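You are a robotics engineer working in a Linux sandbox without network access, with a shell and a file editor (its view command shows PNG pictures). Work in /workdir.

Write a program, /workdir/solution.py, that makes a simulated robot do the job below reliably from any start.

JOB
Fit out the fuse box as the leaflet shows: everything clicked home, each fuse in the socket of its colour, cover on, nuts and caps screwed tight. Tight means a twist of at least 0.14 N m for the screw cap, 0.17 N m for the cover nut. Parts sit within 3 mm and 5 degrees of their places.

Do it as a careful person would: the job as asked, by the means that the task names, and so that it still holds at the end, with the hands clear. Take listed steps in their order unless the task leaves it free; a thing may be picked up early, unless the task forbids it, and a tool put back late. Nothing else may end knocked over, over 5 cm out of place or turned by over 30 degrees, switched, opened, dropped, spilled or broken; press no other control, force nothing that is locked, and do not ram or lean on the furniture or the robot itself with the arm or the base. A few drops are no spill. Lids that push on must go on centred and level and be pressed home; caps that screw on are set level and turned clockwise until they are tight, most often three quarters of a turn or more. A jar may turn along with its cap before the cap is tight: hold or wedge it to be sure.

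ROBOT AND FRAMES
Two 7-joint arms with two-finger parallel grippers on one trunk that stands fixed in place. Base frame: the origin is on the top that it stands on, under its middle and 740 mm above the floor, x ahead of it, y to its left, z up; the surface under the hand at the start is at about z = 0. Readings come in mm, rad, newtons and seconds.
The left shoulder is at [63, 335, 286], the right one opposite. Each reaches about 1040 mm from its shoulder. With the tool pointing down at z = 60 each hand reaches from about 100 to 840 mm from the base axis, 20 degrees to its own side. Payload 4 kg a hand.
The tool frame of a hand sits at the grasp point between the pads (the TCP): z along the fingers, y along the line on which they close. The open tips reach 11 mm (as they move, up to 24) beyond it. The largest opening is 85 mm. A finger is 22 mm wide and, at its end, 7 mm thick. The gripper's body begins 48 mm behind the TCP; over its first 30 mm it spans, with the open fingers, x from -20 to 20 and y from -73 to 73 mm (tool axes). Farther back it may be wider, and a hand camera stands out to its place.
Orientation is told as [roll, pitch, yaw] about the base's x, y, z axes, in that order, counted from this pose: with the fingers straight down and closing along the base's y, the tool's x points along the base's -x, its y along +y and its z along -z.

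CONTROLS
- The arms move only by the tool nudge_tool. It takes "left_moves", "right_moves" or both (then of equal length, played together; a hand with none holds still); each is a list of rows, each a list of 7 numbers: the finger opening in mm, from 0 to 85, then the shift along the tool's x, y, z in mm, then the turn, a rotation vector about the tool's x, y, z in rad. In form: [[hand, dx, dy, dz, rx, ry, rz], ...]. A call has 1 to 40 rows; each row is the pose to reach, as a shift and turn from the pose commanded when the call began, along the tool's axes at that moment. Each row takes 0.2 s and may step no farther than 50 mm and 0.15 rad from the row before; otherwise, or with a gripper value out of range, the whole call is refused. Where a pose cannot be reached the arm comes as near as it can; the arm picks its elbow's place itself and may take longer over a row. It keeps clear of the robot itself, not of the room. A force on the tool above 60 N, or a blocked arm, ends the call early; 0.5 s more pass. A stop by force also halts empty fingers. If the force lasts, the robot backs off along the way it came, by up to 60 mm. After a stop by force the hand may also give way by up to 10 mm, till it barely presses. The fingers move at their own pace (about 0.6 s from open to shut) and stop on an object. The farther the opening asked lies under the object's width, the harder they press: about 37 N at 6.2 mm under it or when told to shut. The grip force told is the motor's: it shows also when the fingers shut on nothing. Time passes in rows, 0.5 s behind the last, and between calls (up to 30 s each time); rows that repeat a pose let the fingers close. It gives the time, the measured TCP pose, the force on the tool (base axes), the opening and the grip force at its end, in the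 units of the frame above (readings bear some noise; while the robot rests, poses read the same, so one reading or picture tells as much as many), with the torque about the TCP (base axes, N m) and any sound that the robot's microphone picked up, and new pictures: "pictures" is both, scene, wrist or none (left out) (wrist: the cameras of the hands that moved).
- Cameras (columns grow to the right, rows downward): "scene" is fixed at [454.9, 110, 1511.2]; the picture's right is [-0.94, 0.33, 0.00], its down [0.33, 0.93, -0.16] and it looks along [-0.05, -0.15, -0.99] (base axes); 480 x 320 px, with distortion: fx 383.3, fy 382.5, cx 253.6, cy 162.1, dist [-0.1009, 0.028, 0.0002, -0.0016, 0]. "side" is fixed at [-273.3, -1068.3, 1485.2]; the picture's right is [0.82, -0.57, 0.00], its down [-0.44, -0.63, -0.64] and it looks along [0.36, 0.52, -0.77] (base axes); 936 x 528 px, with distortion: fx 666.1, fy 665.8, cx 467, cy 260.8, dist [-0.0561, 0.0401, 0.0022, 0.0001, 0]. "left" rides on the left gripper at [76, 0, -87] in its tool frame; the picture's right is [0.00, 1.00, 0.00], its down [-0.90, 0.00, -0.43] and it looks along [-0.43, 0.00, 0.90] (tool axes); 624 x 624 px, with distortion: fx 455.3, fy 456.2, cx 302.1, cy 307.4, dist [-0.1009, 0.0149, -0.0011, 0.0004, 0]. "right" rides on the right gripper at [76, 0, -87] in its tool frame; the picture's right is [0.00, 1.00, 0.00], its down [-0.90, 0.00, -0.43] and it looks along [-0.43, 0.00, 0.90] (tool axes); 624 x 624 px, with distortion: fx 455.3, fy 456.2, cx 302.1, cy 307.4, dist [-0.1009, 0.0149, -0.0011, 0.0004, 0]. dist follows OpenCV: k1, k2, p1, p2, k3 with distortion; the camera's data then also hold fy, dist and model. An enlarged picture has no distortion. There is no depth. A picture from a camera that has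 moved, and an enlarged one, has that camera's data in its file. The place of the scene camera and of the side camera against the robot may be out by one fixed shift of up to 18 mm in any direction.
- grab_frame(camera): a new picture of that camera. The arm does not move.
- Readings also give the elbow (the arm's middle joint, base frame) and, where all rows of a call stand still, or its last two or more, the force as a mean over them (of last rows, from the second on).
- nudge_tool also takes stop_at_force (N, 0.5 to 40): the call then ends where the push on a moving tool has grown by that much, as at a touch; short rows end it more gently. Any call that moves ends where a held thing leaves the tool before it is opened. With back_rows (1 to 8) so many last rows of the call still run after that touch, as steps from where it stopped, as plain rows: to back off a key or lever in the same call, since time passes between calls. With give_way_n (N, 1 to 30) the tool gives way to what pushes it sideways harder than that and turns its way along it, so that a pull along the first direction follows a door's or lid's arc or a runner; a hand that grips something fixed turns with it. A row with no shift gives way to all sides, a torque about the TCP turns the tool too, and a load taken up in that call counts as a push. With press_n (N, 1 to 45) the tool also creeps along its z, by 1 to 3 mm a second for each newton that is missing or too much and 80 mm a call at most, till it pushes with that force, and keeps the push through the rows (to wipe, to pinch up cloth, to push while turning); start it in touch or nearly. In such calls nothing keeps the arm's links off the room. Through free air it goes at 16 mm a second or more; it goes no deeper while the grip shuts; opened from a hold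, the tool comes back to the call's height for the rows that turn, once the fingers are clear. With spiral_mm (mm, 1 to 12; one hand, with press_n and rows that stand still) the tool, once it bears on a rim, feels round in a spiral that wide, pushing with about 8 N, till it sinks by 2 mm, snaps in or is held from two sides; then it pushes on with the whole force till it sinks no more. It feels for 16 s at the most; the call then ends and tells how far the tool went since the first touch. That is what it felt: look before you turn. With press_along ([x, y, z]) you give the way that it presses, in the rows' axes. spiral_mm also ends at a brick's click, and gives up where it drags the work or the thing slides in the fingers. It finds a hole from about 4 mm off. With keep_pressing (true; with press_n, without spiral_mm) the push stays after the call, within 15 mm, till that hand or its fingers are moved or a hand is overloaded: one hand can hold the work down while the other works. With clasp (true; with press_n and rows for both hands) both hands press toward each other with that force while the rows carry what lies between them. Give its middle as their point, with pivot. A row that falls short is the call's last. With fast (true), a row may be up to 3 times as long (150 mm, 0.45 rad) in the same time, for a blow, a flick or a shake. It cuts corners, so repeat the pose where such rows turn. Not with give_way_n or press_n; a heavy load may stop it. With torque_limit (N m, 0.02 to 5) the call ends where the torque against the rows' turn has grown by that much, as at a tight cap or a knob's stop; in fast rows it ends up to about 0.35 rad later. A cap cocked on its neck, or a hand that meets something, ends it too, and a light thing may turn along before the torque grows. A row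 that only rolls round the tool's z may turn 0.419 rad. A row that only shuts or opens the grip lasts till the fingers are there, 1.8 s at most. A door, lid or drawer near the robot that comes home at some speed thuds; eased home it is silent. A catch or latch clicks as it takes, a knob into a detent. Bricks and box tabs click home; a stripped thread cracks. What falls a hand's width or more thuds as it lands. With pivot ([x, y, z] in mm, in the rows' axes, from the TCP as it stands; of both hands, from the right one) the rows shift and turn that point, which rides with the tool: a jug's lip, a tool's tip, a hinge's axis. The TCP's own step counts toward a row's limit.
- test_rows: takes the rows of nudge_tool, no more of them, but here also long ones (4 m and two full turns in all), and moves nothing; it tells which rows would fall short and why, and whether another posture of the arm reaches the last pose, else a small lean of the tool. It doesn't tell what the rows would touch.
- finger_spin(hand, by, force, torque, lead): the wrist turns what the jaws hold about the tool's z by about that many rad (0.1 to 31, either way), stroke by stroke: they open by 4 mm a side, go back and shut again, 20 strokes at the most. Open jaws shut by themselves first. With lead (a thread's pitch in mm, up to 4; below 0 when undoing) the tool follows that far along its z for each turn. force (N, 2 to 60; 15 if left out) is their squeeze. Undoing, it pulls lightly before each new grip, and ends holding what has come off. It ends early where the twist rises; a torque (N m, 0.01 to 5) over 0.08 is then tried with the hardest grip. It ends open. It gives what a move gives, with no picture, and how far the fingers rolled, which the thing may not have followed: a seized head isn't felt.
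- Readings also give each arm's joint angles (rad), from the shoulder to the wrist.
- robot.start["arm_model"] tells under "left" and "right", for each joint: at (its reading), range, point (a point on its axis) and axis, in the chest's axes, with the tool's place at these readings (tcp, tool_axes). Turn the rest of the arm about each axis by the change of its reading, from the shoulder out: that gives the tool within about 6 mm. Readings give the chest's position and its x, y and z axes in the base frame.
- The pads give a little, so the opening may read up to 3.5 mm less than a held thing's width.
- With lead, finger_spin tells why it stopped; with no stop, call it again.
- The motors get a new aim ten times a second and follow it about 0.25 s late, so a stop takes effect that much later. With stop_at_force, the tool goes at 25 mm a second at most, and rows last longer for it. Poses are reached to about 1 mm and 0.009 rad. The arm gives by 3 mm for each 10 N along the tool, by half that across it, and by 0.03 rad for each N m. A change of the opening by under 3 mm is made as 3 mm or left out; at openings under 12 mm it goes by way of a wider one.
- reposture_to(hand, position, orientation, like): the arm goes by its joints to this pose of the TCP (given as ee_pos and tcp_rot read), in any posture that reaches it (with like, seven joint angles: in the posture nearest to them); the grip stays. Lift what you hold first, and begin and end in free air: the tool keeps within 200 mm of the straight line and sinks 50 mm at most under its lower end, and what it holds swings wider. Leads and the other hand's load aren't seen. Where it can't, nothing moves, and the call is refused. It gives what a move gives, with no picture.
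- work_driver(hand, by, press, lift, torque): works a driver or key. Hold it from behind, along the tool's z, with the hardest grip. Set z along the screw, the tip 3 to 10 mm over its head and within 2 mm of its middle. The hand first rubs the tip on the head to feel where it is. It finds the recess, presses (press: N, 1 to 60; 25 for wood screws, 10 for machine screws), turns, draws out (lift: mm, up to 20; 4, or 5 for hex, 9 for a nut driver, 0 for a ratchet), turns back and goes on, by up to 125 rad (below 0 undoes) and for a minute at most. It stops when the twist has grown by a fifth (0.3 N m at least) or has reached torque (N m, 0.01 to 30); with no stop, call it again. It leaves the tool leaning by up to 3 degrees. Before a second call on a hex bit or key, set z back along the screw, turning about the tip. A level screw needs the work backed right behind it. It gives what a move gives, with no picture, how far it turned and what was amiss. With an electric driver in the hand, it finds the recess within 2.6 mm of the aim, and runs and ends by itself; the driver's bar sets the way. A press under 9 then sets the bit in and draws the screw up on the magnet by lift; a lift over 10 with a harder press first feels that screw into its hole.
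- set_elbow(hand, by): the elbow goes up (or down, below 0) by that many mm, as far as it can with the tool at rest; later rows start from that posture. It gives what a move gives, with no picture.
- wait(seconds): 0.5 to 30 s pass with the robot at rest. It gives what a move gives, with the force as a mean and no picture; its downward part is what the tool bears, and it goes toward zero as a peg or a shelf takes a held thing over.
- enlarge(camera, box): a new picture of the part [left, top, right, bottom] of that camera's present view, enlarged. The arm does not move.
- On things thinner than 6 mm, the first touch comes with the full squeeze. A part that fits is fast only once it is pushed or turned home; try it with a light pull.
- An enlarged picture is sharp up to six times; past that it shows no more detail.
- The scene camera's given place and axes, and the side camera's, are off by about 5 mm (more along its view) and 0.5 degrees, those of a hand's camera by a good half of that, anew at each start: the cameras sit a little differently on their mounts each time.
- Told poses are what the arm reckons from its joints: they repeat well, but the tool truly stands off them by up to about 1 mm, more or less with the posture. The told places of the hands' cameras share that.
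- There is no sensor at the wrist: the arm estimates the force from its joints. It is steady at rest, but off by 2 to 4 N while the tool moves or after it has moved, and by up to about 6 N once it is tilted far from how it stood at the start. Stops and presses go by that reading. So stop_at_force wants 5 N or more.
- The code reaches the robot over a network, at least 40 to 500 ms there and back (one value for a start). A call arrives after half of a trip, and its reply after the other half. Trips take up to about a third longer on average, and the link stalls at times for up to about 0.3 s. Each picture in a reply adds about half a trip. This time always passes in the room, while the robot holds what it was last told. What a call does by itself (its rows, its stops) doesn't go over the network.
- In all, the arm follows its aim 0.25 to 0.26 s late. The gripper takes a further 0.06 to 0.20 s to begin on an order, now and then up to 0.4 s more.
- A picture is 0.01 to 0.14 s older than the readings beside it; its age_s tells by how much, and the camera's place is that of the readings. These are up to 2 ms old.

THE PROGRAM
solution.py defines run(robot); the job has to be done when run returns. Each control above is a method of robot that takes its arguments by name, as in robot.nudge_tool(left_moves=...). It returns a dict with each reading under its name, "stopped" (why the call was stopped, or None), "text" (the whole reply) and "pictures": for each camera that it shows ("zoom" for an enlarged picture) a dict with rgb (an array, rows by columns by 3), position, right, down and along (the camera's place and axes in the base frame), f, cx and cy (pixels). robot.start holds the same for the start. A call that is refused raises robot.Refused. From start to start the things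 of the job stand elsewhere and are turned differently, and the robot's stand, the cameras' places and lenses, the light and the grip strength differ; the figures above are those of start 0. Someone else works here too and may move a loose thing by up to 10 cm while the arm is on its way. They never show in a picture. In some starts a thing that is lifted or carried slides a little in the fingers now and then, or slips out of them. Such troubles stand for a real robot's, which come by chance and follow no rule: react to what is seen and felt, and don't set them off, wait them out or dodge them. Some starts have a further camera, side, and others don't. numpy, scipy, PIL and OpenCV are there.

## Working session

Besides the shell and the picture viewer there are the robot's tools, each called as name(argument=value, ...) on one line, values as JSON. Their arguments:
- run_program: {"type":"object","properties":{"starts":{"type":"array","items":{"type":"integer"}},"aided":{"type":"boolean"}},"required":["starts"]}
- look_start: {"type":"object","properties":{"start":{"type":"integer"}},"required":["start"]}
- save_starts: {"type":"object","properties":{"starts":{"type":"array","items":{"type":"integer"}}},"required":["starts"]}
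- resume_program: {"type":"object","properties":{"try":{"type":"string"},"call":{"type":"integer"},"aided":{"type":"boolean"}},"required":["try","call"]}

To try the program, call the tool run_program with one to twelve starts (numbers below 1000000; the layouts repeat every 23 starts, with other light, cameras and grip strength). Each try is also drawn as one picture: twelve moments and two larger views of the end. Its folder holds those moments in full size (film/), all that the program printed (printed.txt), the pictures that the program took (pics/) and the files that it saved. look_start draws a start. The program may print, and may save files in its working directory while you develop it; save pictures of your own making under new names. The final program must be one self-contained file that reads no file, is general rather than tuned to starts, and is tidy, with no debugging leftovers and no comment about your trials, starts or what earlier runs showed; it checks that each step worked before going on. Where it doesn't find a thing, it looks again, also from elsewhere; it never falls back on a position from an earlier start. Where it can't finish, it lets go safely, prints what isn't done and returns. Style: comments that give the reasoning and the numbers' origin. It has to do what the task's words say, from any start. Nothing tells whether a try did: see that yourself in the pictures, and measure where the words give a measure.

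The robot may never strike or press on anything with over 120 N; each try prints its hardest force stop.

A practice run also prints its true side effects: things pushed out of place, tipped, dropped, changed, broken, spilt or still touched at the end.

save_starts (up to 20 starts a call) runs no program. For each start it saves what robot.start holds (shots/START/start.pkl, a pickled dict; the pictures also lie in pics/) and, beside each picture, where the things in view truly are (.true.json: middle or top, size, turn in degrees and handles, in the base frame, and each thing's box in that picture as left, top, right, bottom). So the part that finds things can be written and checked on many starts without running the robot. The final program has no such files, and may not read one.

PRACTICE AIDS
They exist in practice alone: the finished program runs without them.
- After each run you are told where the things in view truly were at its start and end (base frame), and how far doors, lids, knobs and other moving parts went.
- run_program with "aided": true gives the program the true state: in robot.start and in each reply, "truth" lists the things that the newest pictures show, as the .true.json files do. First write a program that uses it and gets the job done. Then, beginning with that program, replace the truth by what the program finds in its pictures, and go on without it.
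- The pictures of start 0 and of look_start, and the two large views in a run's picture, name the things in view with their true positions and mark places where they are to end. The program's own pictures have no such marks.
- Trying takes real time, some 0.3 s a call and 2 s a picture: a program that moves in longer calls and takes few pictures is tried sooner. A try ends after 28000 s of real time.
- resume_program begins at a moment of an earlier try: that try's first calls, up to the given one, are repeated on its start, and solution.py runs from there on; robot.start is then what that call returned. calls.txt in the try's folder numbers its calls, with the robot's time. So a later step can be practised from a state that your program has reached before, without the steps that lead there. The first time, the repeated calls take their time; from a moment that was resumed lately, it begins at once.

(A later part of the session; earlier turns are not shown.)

```bash
cd /workdir && ls -la . tmp runs && wc -l solution.py tmp/*.py && cat tmp/kin.py tmp/mot.py tmp/exp.py
```

```text
.:
total 48
drwxr-xr-x  9 agent agent  4096 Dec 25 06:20 .
drwxr-xr-x 22 root  root   4096 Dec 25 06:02 ..
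drwxr-xr-x  2 agent agent  4096 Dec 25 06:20 data
drwxr-xr-x  2 agent agent  4096 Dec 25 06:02 pics
drwxr-xr-x 11 agent agent  4096 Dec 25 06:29 runs
drwxr-xr-x 25 agent agent  4096 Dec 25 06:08 shots
-rw-r--r--  1 agent agent 11683 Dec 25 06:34 solution.py
drwxr-xr-x  2 agent agent  4096 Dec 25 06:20 src
drwxr-xr-x  3 agent agent  4096 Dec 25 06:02 start0
drwxr-xr-x  2 agent agent  4096 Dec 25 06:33 tmp

runs:
total 44
drwxr-xr-x 11 agent agent 4096 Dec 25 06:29 .
drwxr-xr-x  9 agent agent 4096 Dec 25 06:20 ..
drwxr-xr-x  4 agent agent 4096 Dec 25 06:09 003_start0
drwxr-xr-x  3 agent agent 4096 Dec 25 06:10 004_start1
drwxr-xr-x  4 agent agent 4096 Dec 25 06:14 005_start0
drwxr-xr-x  4 agent agent 4096 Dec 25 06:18 006_start0
drwxr-xr-x  4 agent agent 4096 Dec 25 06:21 007_start1
drwxr-xr-x  4 agent agent 4096 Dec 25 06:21 007_start16
drwxr-xr-x  4 agent agent 4096 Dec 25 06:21 007_start20
drwxr-xr-x  4 agent agent 4096 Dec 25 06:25 008_start0
drwxr-xr-x  4 agent agent 4096 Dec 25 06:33 009_start0

tmp:
total 13436
drwxr-xr-x 2 agent agent    4096 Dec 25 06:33 .
drwxr-xr-x 9 agent agent    4096 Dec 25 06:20 ..
-rw-r--r-- 1 agent agent    1811 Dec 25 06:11 base.py
-rw-r--r-- 1 agent agent     705 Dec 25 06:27 boxpar.pkl
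-rw-r--r-- 1 agent agent    1263 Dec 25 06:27 boxpar2.pkl
-rw-r--r-- 1 agent agent    1613 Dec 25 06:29 exp.py
-rw-r--r-- 1 agent agent     650 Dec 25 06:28 g.py
-rw-r--r-- 1 agent agent    1408 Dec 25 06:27 gbox.py
-rw-r--r-- 1 agent agent    1210 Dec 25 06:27 gbox2.py
-rw-r--r-- 1 agent agent    1367 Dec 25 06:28 gbox3.py
-rw-r--r-- 1 agent agent    4116 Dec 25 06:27 geo.py
-rw-r--r-- 1 agent agent     703 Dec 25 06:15 k0.py
-rw-r--r-- 1 agent agent    2895 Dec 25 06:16 kin.py
-rw-r--r-- 1 agent agent 3515044 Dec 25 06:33 m.png
-rw-r--r-- 1 agent agent 3022909 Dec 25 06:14 m2.png
-rw-r--r-- 1 agent agent 2287414 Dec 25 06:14 m3.png
-rw-r--r-- 1 agent agent     615 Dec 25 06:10 mont.py
-rw-r--r-- 1 agent agent    4158 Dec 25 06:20 mot.py
-rw-r--r-- 1 agent agent    1057 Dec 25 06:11 ortho.py
-rw-r--r-- 1 agent agent    1077 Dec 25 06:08 ov.py
-rw-r--r-- 1 agent agent     561 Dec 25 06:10 ov2.py
-rwxr-xr-x 1 agent agent     208 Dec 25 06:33 pl.sh
-rw-r--r-- 1 agent agent 2410778 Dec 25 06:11 scenes0.png
-rw-r--r-- 1 agent agent 2413232 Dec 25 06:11 scenes1.png
-rw-r--r-- 1 agent agent     684 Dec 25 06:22 show.py
-rw-r--r-- 1 agent agent    1198 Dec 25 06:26 util.py
  186 solution.py
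   32 tmp/base.py
   24 tmp/exp.py
   11 tmp/g.py
   19 tmp/gbox.py
   18 tmp/gbox2.py
   21 tmp/gbox3.py
   64 tmp/geo.py
   13 tmp/k0.py
   47 tmp/kin.py
   12 tmp/mont.py
   63 tmp/mot.py
   21 tmp/ortho.py
   18 tmp/ov.py
    9 tmp/ov2.py
   10 tmp/show.py
   19 tmp/util.py
  587 total
import numpy as np
from scipy.spatial.transform import Rotation as Rot
def rot(axis,a):
    a=np.asarray(a,float); c,s=np.cos(a),np.sin(a); R=np.zeros(a.shape+(3,3)); i,j=(axis+1)%3,(axis+2)%3
    R[...,axis,axis]=1; R[...,i,i]=c; R[...,j,j]=c; R[...,j,i]=s; R[...,i,j]=-s
    return R
class Kin:
    def __init__(s,start,h):
        m=start['arm_model'][h]; chest=np.array(start['chest position'])
        P=np.array(m['point'])+chest; A=np.array(m['axis']); A/=np.linalg.norm(A,axis=1)[:,None]
        R=np.eye(3); t=np.zeros(3); P0=[];A0=[]
        for i in range(7):
            P0.append(R@P[i]+t); A0.append(R@A[i]); Ri=Rot.from_rotvec(-A[i]*m['at'][i]).as_matrix()
            t=t+R@(P[i]-Ri@P[i]); R=R@Ri
        s.P=np.array(P0+[R@(np.array(m['tcp'])+chest)+t]); s.ax=np.abs(A0).argmax(1); s.sg=np.sign(np.array(A0)[range(7),s.ax])
        s.T=np.round(R@np.array(m['tool_axes']).T); s.lim=np.array(m['range'])
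        s.S=np.r_[s.P[0,:2],s.P[1,2]]; s.L1=s.P[3,2]-s.P[1,2]; s.L2=s.P[5,2]-s.P[3,2]; s.L3=s.P[7,2]-s.P[5,2]
    def fk(s,q):
        q=np.atleast_2d(q); n=len(q); R=np.tile(np.eye(3),(n,1,1)); pts=np.zeros((n,8,3)); axs=np.zeros((n,7,3)); pts[:,0]=s.P[0]
        for i in range(7):
            axs[:,i]=R[:,:,s.ax[i]]*s.sg[i]; R=R@rot(s.ax[i],q[:,i]*s.sg[i]); pts[:,i+1]=pts[:,i]+R@(s.P[i+1]-s.P[i])
        return pts,axs,R@s.T
    def polish(s,q,p,R,it=3):
        q=q.copy()
        for _ in range(it):
            pts,axs,Rq=s.fk(q)
            e=np.c_[(p-pts[:,7])/300,Rot.from_matrix(R@Rq.transpose(0,2,1)).as_rotvec()]
            J=np.concatenate([np.cross(axs,pts[:,7:]-pts[:,:7])/300,axs],2)
            q+=(J@np.linalg.solve(J.transpose(0,2,1)@J+1e-4*np.eye(6),e[...,None]))[...,0]
        return q,np.linalg.norm(e,axis=1)*300
    def ik(s,p,R,sw=np.radians(np.arange(-90,91,10))):
        W=p-s.L3*R[:,2]; d=W-s.S; D=np.linalg.norm(d); u=d/D
        c4=(D*D-s.L1**2-s.L2**2)/(2*s.L1*s.L2)
        if abs(c4)>1: return np.zeros((0,7)),np.zeros(0)
        q4=np.arccos(c4); a=(s.L1**2+D*D-s.L2**2)/(2*D); r=np.sqrt(s.L1**2-a*a)
        up=np.array([0,0,1.])-u[2]*u; up/=np.linalg.norm(up); side=np.cross(u,up)
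        v=np.cos(sw)[:,None]*up+np.sin(sw)[:,None]*side
        z=(a*u+r*v)/s.L1; y=np.cross(v,u); R3=np.stack([np.cross(y,z),y,z],2)
        Rw=(R3@rot(1,q4)).transpose(0,2,1)@R@s.T.T
        def zyz(M,f):
            return np.c_[np.arctan2(f*M[:,1,2],f*M[:,0,2]),f*np.arccos(np.clip(M[:,2,2],-1,1)),np.arctan2(f*M[:,2,1],-f*M[:,2,0])]
        q=np.vstack([np.c_[zyz(R3,f),np.full(len(sw),q4),zyz(Rw,g)] for f in(1,-1) for g in(1,-1)])*s.sg
        return q,np.tile(sw,4)
    def margin(s,q): return np.minimum(q-s.lim[:,0],s.lim[:,1]-q)
    def swivel(s,q):
        pts=s.fk(q)[0][0]; u=pts[5]-s.S; u/=np.linalg.norm(u); up=np.array([0,0,1.])-u[2]*u; up/=np.linalg.norm(up); e=pts[3]-s.S
        return np.degrees(np.arctan2(e@np.cross(u,up),e@up))
import numpy as np, cv2, pickle, json, time
from scipy.spatial.transform import Rotation as Rot
np.set_printoptions(precision=2,suppress=True,linewidth=150)
R0=np.diag([-1.,1.,-1.])
def rpy2R(r): return Rot.from_euler('xyz',r).as_matrix()@R0
def R2rpy(R): return Rot.from_matrix(R@R0.T).as_euler('xyz')
CAMP=np.array([76.,0,-87]); CAMR=np.array([[0,1,0],[-0.9031,0,-0.4295],[-0.4295,0,0.9031]]).T
def campose(target,dist,yaw,lean):
    R=rpy2R([0,0.4439-lean,yaw]); along=R@CAMR[:,2]
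    return np.array(target,float)-dist*along-R@CAMP,R
class Bot:
    def __init__(s,robot,start=None):
        s.r=robot; s.last=robot.start; s.K={h:Kin(start or robot.start,h) for h in('left','right')}
        s.open={h:85. for h in s.K}; s.t0=time.time(); s.shots={}
    def pose(s,h): return np.array(s.last[h+'_ee_pos'],float), rpy2R(s.last[h+'_tcp_rot'])
    def q(s,h): return np.array(s.last[h+'_joint angles'])
    def ik(s,h,p,R):
        K=s.K[h]; q,_=K.ik(np.array(p,float),R,np.zeros(1))
        q=q[np.abs(q[:,2])<1]
        ok=K.margin(q).min(1)>0.03
        if not ok.any(): return None
        q=q[ok]; return q[np.abs(q[:,4]).argmin()]
    def natural(s,h,xy):
        d=np.array(xy[:2])-s.K[h].S[:2]; return np.arctan2(d[1],d[0])+np.pi
    def rep(s,h,p,R):
        q=s.ik(h,p,R); s.last=s.r.reposture_to(hand=h,position=[float(x) for x in p],orientation=R2rpy(R).tolist(),like=q.tolist()); s.log(h,'rep')
    def log(s,h,tag):
        L=s.last; print('%.1f/%.0f'%(L['time_s'],time.time()-s.t0),tag,h[0],L[h+'_ee_pos'],L[h+'_tcp_rot'],'F',L[h+'_force'],'op',L[h+'_opening'],L[h+'_finger_force'],'sw %.0f'%s.K[h].swivel(s.q(h)),L['stopped'] or '',{k:v for k,v in L.items() if not k.startswith(('left_','right_','chest')) and k not in('text','pictures','time_s','stopped','truth') and 'joints allow' not in k} or '')
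    def play(s,h,P,Rs,hold=0,**k):
        for i in range(0,len(P),40-hold):
            p0,Ra=s.pose(h); rows=[]; prev=np.zeros(3)
            for p,R in zip(P[i:i+40-hold],Rs[i:i+40-hold]):
                rv=Rot.from_matrix(Ra.T@R).as_rotvec(); a=np.linalg.norm(rv)
                if a>1e-6:
                    alt=rv*(1-2*np.pi/a)
                    if np.linalg.norm(alt-prev)<np.linalg.norm(rv-prev): rv=alt
                prev=rv; rows.append([float(s.open[h])]+np.r_[Ra.T@(p-p0),rv].tolist())
            s.last=s.r.nudge_tool(**{h+'_moves':rows+[rows[-1]]*hold},**k)
        return s.last
    def line(s,h,p,R=None,op=None,step=45,hold=0,tag='line',**k):
        p0,Ra=s.pose(h); p=np.array(p,float); R=Ra if R is None else R
        if op is not None: s.open[h]=op
        rv=Rot.from_matrix(Ra.T@R).as_rotvec(); n=max(1,int(np.ceil(max(np.linalg.norm(p-p0)/step,np.linalg.norm(rv)/0.14))))
        t=(np.arange(n)+1)/n
        s.play(h,[p0+(p-p0)*x for x in t],[Ra@Rot.from_rotvec(rv*x).as_matrix() for x in t],hold,**k); s.log(h,tag); return s.last
    def move(s,h,p,R,op=None,speed=1.,**k):
        K=s.K[h]; p=np.array(p,float); p0,Ra=s.pose(h); q1=s.ik(h,p,R); q0=s.ik(h,p0,Ra)
        if q1 is None: print('unreachable',h,p); return None
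        if q0 is None: q0=s.q(h)
        if op is not None: s.open[h]=op
        def path(n):
            t=np.linspace(0,1,n+1)[:,None]; pts,_,Rs=K.fk(q0+(q1-q0)*t); P=pts[:,7]
            P=P+(1-t)*(p0-P[0])+t*(p-P[-1]); Rs[-1]=R; Rs[0]=Ra
            return P,Rs
        for n in range(1,200):
            P,Rs=path(n); rv=Rot.from_matrix(Ra.T@Rs).as_rotvec()
            if np.linalg.norm(np.diff(P,axis=0),axis=1).max()<48*speed and Rot.from_matrix(Rs[:-1].transpose(0,2,1)@Rs[1:]).magnitude().max()<0.13*speed and np.abs(q1-q0).max()/n<0.5: break
        if speed>1: k['fast']=True
        s.play(h,P[1:],Rs[1:],**k); s.log(h,'move n=%d dq=%.2f'%(n,np.abs(s.q(h)-q1).max())); return s.last
    def keep(s,h,tag,pic=None):
        pic=pic or s.last['pictures'][h]; s.shots[tag]=dict(pic=pic,hand=h,pose=s.pose(h),q=s.q(h),opening=s.last[h+'_opening'],allq={a:s.q(a) for a in s.K}); pickle.dump(s.shots,open('shots.pkl','wb'))
    def zoom(s,h,size,tag):
        z=s.r.enlarge(camera=h,box=[302-size//2,307-size//2,302+size//2,307+size//2])['pictures']['zoom']; s.keep(h,tag,z)
def reach(w): return 11+np.sqrt(57.15**2-(w/2-6)**2)-43.98
def B(X,Y,z): return np.array([373.96+Y,-35.27-X,z])
def D(yaw): return rpy2R([0,0,yaw])
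Z=np.array([0,0,1.])
class Exp(Bot):
    def rep(s,h,p,R):
        K=s.K[h]; p=np.array(p,float); q,sw=K.ik(p,R); m=K.margin(q).min(1)
        c=2*np.abs(sw)+20*np.maximum(0,0.3-m)+0.3*np.abs(q-s.q(h)).max(1)+2*(np.abs(q[:,2])>1.6); q=K.polish(q[[c.argmin()]],p,R)[0][0]
        s.last=s.r.reposture_to(hand=h,position=p.tolist(),orientation=R2rpy(R).tolist(),like=q.tolist()); s.log(h,'rep')
    def grab(s,h,tag): s.keep(h,tag,s.r.grab_frame(camera=h)['pictures'][h])
    def still(s,h,n,tag,op=None,**k):
        if op is not None: s.open[h]=op
        s.last=s.r.nudge_tool(**{h+'_moves':[[s.open[h],0,0,0,0,0,0]]*n},**k); s.log(h,tag)
    def pick(s,h,p,R,w,tag,H=170):
        p=np.array(p,float); s.rep(h,[p[0],p[1],H],R); s.line(h,p+25*Z,R,op=min(85,w+18),pictures='wrist'); s.keep(h,tag+'_pre'); s.line(h,p,R,step=15)
        s.still(h,1,'close',op=0,pictures='wrist'); s.keep(h,tag+'_grip'); s.line(h,[p[0],p[1],H],R,pictures='wrist'); s.keep(h,tag+'_lift')
    def put(s,h,p,R,w,tag,presses,H=170,above=14):
        s.rep(h,[p[0],p[1],H],R); s.line(h,p+(above+10)*Z,R); s.line(h,p+above*Z,R,pictures='wrist'); s.keep(h,tag+'_hover')
        print('  goal',p)
        s.line(h,p-3*Z,R,step=3,stop_at_force=6,tag='touch')
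        for k in presses: s.still(h,4,'press %s'%k,**k)
        s.grab(h,tag+'_in')
    def leave(s,h,w,tag,H=170):
        s.still(h,1,'open',op=w+10); p,R=s.pose(h); s.line(h,[p[0],p[1],H],R,pictures='wrist'); s.keep(h,tag+'_done')
```

```bash
cd /workdir && tail -n 140 solution.py
```

```text
        return np.degrees(np.arctan2(e@np.cross(u,up),e@up))
import numpy as np, cv2, pickle, json, time
from scipy.spatial.transform import Rotation as Rot
np.set_printoptions(precision=2,suppress=True,linewidth=150)
R0=np.diag([-1.,1.,-1.])
def rpy2R(r): return Rot.from_euler('xyz',r).as_matrix()@R0
def R2rpy(R): return Rot.from_matrix(R@R0.T).as_euler('xyz')
CAMP=np.array([76.,0,-87]); CAMR=np.array([[0,1,0],[-0.9031,0,-0.4295],[-0.4295,0,0.9031]]).T
def campose(target,dist,yaw,lean):
    R=rpy2R([0,0.4439-lean,yaw]); along=R@CAMR[:,2]
    return np.array(target,float)-dist*along-R@CAMP,R
class Bot:
    def __init__(s,robot,start=None):
        s.r=robot; s.last=robot.start; s.K={h:Kin(start or robot.start,h) for h in('left','right')}
        s.open={h:85. for h in s.K}; s.t0=time.time(); s.shots={}
    def pose(s,h): return np.array(s.last[h+'_ee_pos'],float), rpy2R(s.last[h+'_tcp_rot'])
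    def q(s,h): return np.array(s.last[h+'_joint angles'])
    def ik(s,h,p,R):
        K=s.K[h]; q,_=K.ik(np.array(p,float),R,np.zeros(1))
        q=q[np.abs(q[:,2])<1]
        ok=K.margin(q).min(1)>0.03
        if not ok.any(): return None
        q=q[ok]; return q[np.abs(q[:,4]).argmin()]
    def natural(s,h,xy):
        d=np.array(xy[:2])-s.K[h].S[:2]; return np.arctan2(d[1],d[0])+np.pi
    def rep(s,h,p,R):
        q=s.ik(h,p,R); s.last=s.r.reposture_to(hand=h,position=[float(x) for x in p],orientation=R2rpy(R).tolist(),like=q.tolist()); s.log(h,'rep')
    def log(s,h,tag):
        L=s.last; print('%.1f/%.0f'%(L['time_s'],time.time()-s.t0),tag,h[0],L[h+'_ee_pos'],L[h+'_tcp_rot'],'F',L[h+'_force'],'op',L[h+'_opening'],L[h+'_finger_force'],'sw %.0f'%s.K[h].swivel(s.q(h)),L['stopped'] or '',{k:v for k,v in L.items() if not k.startswith(('left_','right_','chest')) and k not in('text','pictures','time_s','stopped','truth') and 'joints allow' not in k} or '')
    def play(s,h,P,Rs,hold=0,**k):
        for i in range(0,len(P),40-hold):
            p0,Ra=s.pose(h); rows=[]; prev=np.zeros(3)
            for p,R in zip(P[i:i+40-hold],Rs[i:i+40-hold]):
                rv=Rot.from_matrix(Ra.T@R).as_rotvec(); a=np.linalg.norm(rv)
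                if a>1e-6:
                    alt=rv*(1-2*np.pi/a)
                    if np.linalg.norm(alt-prev)<np.linalg.norm(rv-prev): rv=alt
                prev=rv; rows.append([float(s.open[h])]+np.r_[Ra.T@(p-p0),rv].tolist())
            s.last=s.r.nudge_tool(**{h+'_moves':rows+[rows[-1]]*hold},**k)
        return s.last
    def line(s,h,p,R=None,op=None,step=45,hold=0,tag='line',**k):
        p0,Ra=s.pose(h); p=np.array(p,float); R=Ra if R is None else R
        if op is not None: s.open[h]=op
        rv=Rot.from_matrix(Ra.T@R).as_rotvec(); n=max(1,int(np.ceil(max(np.linalg.norm(p-p0)/step,np.linalg.norm(rv)/0.14))))
        t=(np.arange(n)+1)/n
        s.play(h,[p0+(p-p0)*x for x in t],[Ra@Rot.from_rotvec(rv*x).as_matrix() for x in t],hold,**k); s.log(h,tag); return s.last
    def move(s,h,p,R,op=None,speed=1.,**k):
        K=s.K[h]; p=np.array(p,float); p0,Ra=s.pose(h); q1=s.ik(h,p,R); q0=s.ik(h,p0,Ra)
        if q1 is None: print('unreachable',h,p); return None
        if q0 is None: q0=s.q(h)
        if op is not None: s.open[h]=op
        def path(n):
            t=np.linspace(0,1,n+1)[:,None]; pts,_,Rs=K.fk(q0+(q1-q0)*t); P=pts[:,7]
            P=P+(1-t)*(p0-P[0])+t*(p-P[-1]); Rs[-1]=R; Rs[0]=Ra
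            return P,Rs
        for n in range(1,200):
            P,Rs=path(n); rv=Rot.from_matrix(Ra.T@Rs).as_rotvec()
            if np.linalg.norm(np.diff(P,axis=0),axis=1).max()<48*speed and Rot.from_matrix(Rs[:-1].transpose(0,2,1)@Rs[1:]).magnitude().max()<0.13*speed and np.abs(q1-q0).max()/n<0.5: break
        if speed>1: k['fast']=True
        s.play(h,P[1:],Rs[1:],**k); s.log(h,'move n=%d dq=%.2f'%(n,np.abs(s.q(h)-q1).max())); return s.last
    def keep(s,h,tag,pic=None):
        pic=pic or s.last['pictures'][h]; s.shots[tag]=dict(pic=pic,hand=h,pose=s.pose(h),q=s.q(h),opening=s.last[h+'_opening'],allq={a:s.q(a) for a in s.K}); pickle.dump(s.shots,open('shots.pkl','wb'))
    def zoom(s,h,size,tag):
        z=s.r.enlarge(camera=h,box=[302-size//2,307-size//2,302+size//2,307+size//2])['pictures']['zoom']; s.keep(h,tag,z)
def reach(w): return 11+np.sqrt(57.15**2-(w/2-6)**2)-43.98
def B(X,Y,z): return np.array([373.96+Y,-35.27-X,z])
def D(yaw): return rpy2R([0,0,yaw])
Z=np.array([0,0,1.])
class Exp(Bot):
    def rep(s,h,p,R):
        K=s.K[h]; p=np.array(p,float); q,sw=K.ik(p,R); m=K.margin(q).min(1)
        c=2*np.abs(sw)+20*np.maximum(0,0.3-m)+0.3*np.abs(q-s.q(h)).max(1)+2*(np.abs(q[:,2])>1.6); q=K.polish(q[[c.argmin()]],p,R)[0][0]
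        s.last=s.r.reposture_to(hand=h,position=p.tolist(),orientation=R2rpy(R).tolist(),like=q.tolist()); s.log(h,'rep')
    def grab(s,h,tag): s.keep(h,tag,s.r.grab_frame(camera=h)['pictures'][h])
    def still(s,h,n,tag,op=None,**k):
        if op is not None: s.open[h]=op
        s.last=s.r.nudge_tool(**{h+'_moves':[[s.open[h],0,0,0,0,0,0]]*n},**k); s.log(h,tag)
    def pick(s,h,p,R,w,tag,H=170):
        p=np.array(p,float); s.rep(h,[p[0],p[1],H],R); s.line(h,p+25*Z,R,op=min(85,w+18),pictures='wrist'); s.keep(h,tag+'_pre'); s.line(h,p,R,step=15)
        s.still(h,1,'close',op=0,pictures='wrist'); s.keep(h,tag+'_grip'); s.line(h,[p[0],p[1],H],R,pictures='wrist'); s.keep(h,tag+'_lift')
    def put(s,h,p,R,w,tag,presses,H=170,above=14):
        s.rep(h,[p[0],p[1],H],R); s.line(h,p+(above+10)*Z,R); s.line(h,p+above*Z,R,pictures='wrist'); s.keep(h,tag+'_hover')
        print('  goal',p)
        s.line(h,p-3*Z,R,step=3,stop_at_force=6,tag='touch')
        for k in presses: s.still(h,4,'press %s'%k,**k)
        s.grab(h,tag+'_in')
    def leave(s,h,w,tag,H=170):
        s.still(h,1,'open',op=w+10); p,R=s.pose(h); s.line(h,[p[0],p[1],H],R,pictures='wrist'); s.keep(h,tag+'_done')
def B(X,Y,z): return np.array([374.5+Y,-35.1-X,z])
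def best(b,h,p,R):
    q,sw=b.K[h].ik(p,R,np.radians([-20,0,20.]))
    return b.K[h].margin(q).min(1).max() if len(q) else -9
def barplan(b):
    t=np.radians(-73); u=np.array([np.cos(t),np.sin(t),0]); c=np.array([205,-51,7.])-13.7*u; out=[]
    Q=Rot.from_rotvec(np.cross(u,Z)*np.pi/2).as_matrix()
    for h in b.K:
      for al in(45,):
        for fl in(1,-1):
            a=np.radians(al); zt=-u*np.cos(a)-Z*np.sin(a); xt=fl*(Z*np.cos(a)-u*np.sin(a)); R=np.c_[xt,np.cross(zt,xt),zt]
            p=c+9.3*u+2.3*Z-reach(64)*zt
            for dy in np.arange(-3,3.1,.5):
                Y=Rot.from_rotvec([0,0,dy]).as_matrix(); c2=np.array([200,-70,0.]); p2=c2+Y@Q@(p-c); R2=Y@Q@R
                out.append((min(best(b,h,p,R),best(b,h,p+140*Z,R),best(b,h,p2,R2),best(b,h,p2+140*Z,R2))-.05*abs(dy),h,fl,dy,p,R,p2,R2,t+dy))
    return max(out,key=lambda o:o[0])
def run(robot):
    b=Exp(robot)
    b.rep('right',[380,-480,300],D(0.8))
    m,h,fl,dy,p,R,p2,R2,t=barplan(b); print(m,h,fl,dy)
    b.pick(h,p,R,64,'bar')
    b.rep(h,[p2[0],p2[1],170],R2); b.line(h,p2+10*Z,R2,pictures='wrist'); b.keep(h,'bar_turned'); print(p2)
    b.line(h,p2-3*Z,R2,step=2,stop_at_force=5); b.still(h,1,'open',op=82); b.line(h,p2+140*Z,R2,pictures='wrist'); b.keep(h,'bar_stood')
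    b.pick(h,[200,-70,9+reach(14)],D(t),14,'bar2')
    b.put(h,B(103,-50,25+reach(14)),D(np.pi),14,'bar2',[dict(press_n=8),dict(press_n=14),dict(press_n=20),dict(press_n=30)])
    b.leave(h,14,'bar2')
    b.rep('left',[380,300,300],D(2.5))
    h='right'
    b.pick(h,[325,-406,48+reach(45)],D(np.radians(-105)),45,'main',H=200)
    b.put(h,B(-1.5*38.55,-50,48+17+reach(45)),D(-np.pi/2),45,'main',[dict(press_n=10),dict(press_n=20),dict(press_n=30),dict(press_n=40)],H=200,above=20)
    b.leave(h,45,'main',H=200)
    b.pick(h,[341,-336,36+reach(21)],D(-np.pi/2),21,'fuse',H=200)
    b.put(h,B(-29,66,36+38+reach(21)),D(-np.pi/2),21,'fuse',[dict(press_n=20)],H=200,above=42)
    b.leave(h,21,'fuse',H=200)
    b.rep(h,[380,-400,250],D(-2.5))
    h='left'
    b.pick(h,[390,267,55+reach(14)],D(np.pi/2),14,'cover',H=200)
    b.put(h,B(0,10,55+16+reach(14)),D(np.pi/2),14,'cover',[dict(press_n=10),dict(press_n=20),dict(press_n=30)],H=200,above=76)
    b.leave(h,14,'cover',H=220)
    b.pick(h,[199,16,4+reach(24)],D(np.pi/2),24,'nut',H=200)
    b.put(h,B(-110,18,4+69+reach(24)),D(2.4),24,'nut',[dict(press_n=8)],H=200,above=22)
    for i in range(2):
        b.last=robot.finger_spin(hand=h,by=20,force=15,torque=0.25,lead=1.0); b.log(h,'spin'); b.grab(h,'nut_spin%d'%i)
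    print(b.last['text'])
    b.leave(h,40,'nut',H=200)
    b.rep('left',[380,300,300],D(2.5))
    h='right'
    b.pick(h,[375,-271,16+reach(34)],D(np.pi),34,'cap',H=200)
    b.put(h,B(-29,66,16+64+reach(34)),D(np.pi),34,'cap',[dict(press_n=8)],H=200,above=32)
    for i in range(2):
        b.last=robot.finger_spin(hand=h,by=20,force=15,torque=0.2,lead=3.0); b.log(h,'spin'); b.grab(h,'cap_spin%d'%i)
    b.leave(h,40,'cap',H=220)
```

run_program(starts=[0])

```text
start 0: the program ran to its end; ended at 338 s after 108 calls; force stops 1, the hardest at 60 N; side effects: none; picture: runs/010_start0/film.png
truly, at the start (base frame, mm): bottle fuse middle [518.0, -553.0, 25.0], turned -115.0 degrees; bottle fuse middle [341.0, -336.0, 25.0], turned 7.0 degrees; bottle fuse middle [427.0, -522.0, 25.0], turned 135.0 degrees; bottle fuse middle [226.0, -461.0, 25.0], turned 143.0 degrees; fuse box cover middle [380.0, 267.0, 35.0], turned -90.0 degrees; screw cap middle [534.0, -198.0, 17.0], turned 4.0 degrees; screw cap middle [304.0, -253.0, 17.0], turned 141.0 degrees; screw cap middle [375.0, -271.0, 17.0], turned 158.0 degrees; screw cap middle [517.0, -368.0, 17.0], turned -155.0 degrees; main switch middle [325.0, -406.0, 38.0], turned -105.0 degrees; earth-leakage breaker middle [337.0, -534.0, 18.0], turned 85.0 degrees; staircase timer middle [677.0, -311.0, 18.0], turned -161.0 degrees; bell transformer middle [182.0, -281.0, 18.0], turned -60.0 degrees; neutral bar middle [194.0, -160.0, 7.0], turned -126.0 degrees; earth bar middle [205.0, -51.0, 7.0], turned -73.0 degrees; cable grommet middle [129.0, 8.0, 13.0], turned -136.0 degrees
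truly, at the end (base frame, mm): bottle fuse middle [518.0, -553.0, 25.0], turned -115.0 degrees; bottle fuse middle [321.0, -364.0, 11.0], turned -33.0 degrees; bottle fuse middle [427.0, -522.0, 25.0], turned 135.0 degrees; bottle fuse middle [226.0, -461.0, 25.0], turned 143.0 degrees; fuse box cover middle [395.0, 343.0, 35.0], turned -90.0 degrees; screw cap middle [534.0, -198.0, 17.0], turned 4.0 degrees; screw cap middle [304.0, -253.0, 17.0], turned 141.0 degrees; screw cap middle [441.0, -6.0, 79.0], turned 163.0 degrees; screw cap middle [517.0, -368.0, 17.0], turned -155.0 degrees; main switch middle [325.0, 23.0, 57.0], turned -90.0 degrees; earth-leakage breaker middle [337.0, -534.0, 18.0], turned 85.0 degrees; staircase timer middle [677.0, -311.0, 18.0], turned -161.0 degrees; bell transformer middle [182.0, -281.0, 18.0], turned -60.0 degrees; neutral bar middle [194.0, -160.0, 7.0], turned -126.0 degrees; earth bar middle [213.0, -87.0, 14.0], turned 49.0 degrees; cable grommet middle [129.0, 8.0, 13.0], turned -136.0 degrees
, the hardest at 60 N'}
217.8/285 rep r [374.7, -270.9, 200.1] [0.0, 0.0, 3.14] F [-0.6, -0.1, 1.6] op 31.3 0.2 sw 2  {'stops so far': '2, the hardest at 60 N'}
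220.0/288 line r [376.0, -271.5, 65.1] [0.0, 0.002, 3.14] F [-0.7, 0.5, 2.0] op 52.4 0.1 sw 2  {'stops so far': '2, the hardest at 60 N'}
221.2/289 line r [374.4, -270.6, 38.7] [0.0, 0.0, 3.14] F [-0.5, 0.8, 1.8] op 52.0 0.1 sw 2  {'stops so far': '2, the hardest at 60 N'}
224.0/292 close r [374.4, -270.5, 39.0] [0.002, 0.0, -3.136] F [-0.7, 1.1, 4.4] op 33.7 35.7 sw 2  {'stops so far': '2, the hardest at 60 N'}
225.6/296 line r [374.5, -271.5, 199.4] [-0.002, 0.0, 3.138] F [-0.4, 0.2, 0.9] op 33.7 37.2 sw 2  {'stops so far': '2, the hardest at 60 N'}
228.2/299 rep r [440.6, -5.8, 199.8] [-0.002, -0.002, 3.138] F [-1.0, 0.3, 0.1] op 33.7 36.4 sw 2  {'stops so far': '2, the hardest at 60 N'}
229.3/300 line r [440.6, -6.3, 145.3] [0.003, 0.005, -3.136] F [-0.7, 0.8, 1.6] op 33.7 36.8 sw 2  {'stops so far': '2, the hardest at 60 N'}
230.2/304 line r [440.4, -6.3, 135.2] [0.0, -0.003, 3.138] F [-0.4, 0.1, 0.4] op 33.7 36.6 sw 2  {'stops so far': '2, the hardest at 60 N'}
  goal [440.5  -6.1 103.1]
233.3/309 touch r [440.7, -6.0, 110.0] [0.002, -0.003, 3.138] F [0.3, 0.9, 2.3] op 33.7 36.5 sw 2 stopped in row 11 (right hand): the force on the tool changed by as much as was asked; the commanded pose now lies on the row's line, as far along as the tool got {'stops so far': '2, the hardest at 60 N', 'stopped in row 11 (right hand)': "the force on the tool changed by as much as was asked; the commanded pose now lies on the row's line, as far along as the tool got"}
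234.7/311 press {'press_n': 8} r [440.7, -6.0, 110.0] [0.002, -0.002, 3.138] F [-1.5, -0.5, 9.1] op 33.7 36.1 sw 2  {'stops so far': '2, the hardest at 60 N'}
298.2/372 spin r [441.1, -6.0, 104.8] [0.007, -0.011, 0.346] F [-1.5, 1.4, 0.6] op 50.0 0.0 sw -28  {'stops so far': '2, the hardest at 60 N', 'fingers rolled': 15.359, 'strokes': 6}
335.0/407 spin r [441.2, -6.4, 103.5] [-0.009, 0.011, -3.135] F [-1.1, 0.2, 1.3] op 49.1 0.1 sw 1 the twist at the wrist rose to the torque asked for {'stops so far': '2, the hardest at 60 N', 'fingers rolled': 3.368, 'strokes': 4}
336.2/410 open r [441.2, -6.4, 103.4] [-0.009, 0.011, -3.135] F [-1.1, 0.4, 1.2] op 49.1 0.1 sw 1  {'stops so far': '2, the hardest at 60 N'}
337.4/412 line r [441.3, -6.2, 220.4] [-0.011, 0.012, -3.135] F [-1.7, 1.5, 1.6] op 49.1 0.1 sw 1  {'stops so far': '2, the hardest at 60 N'}
```

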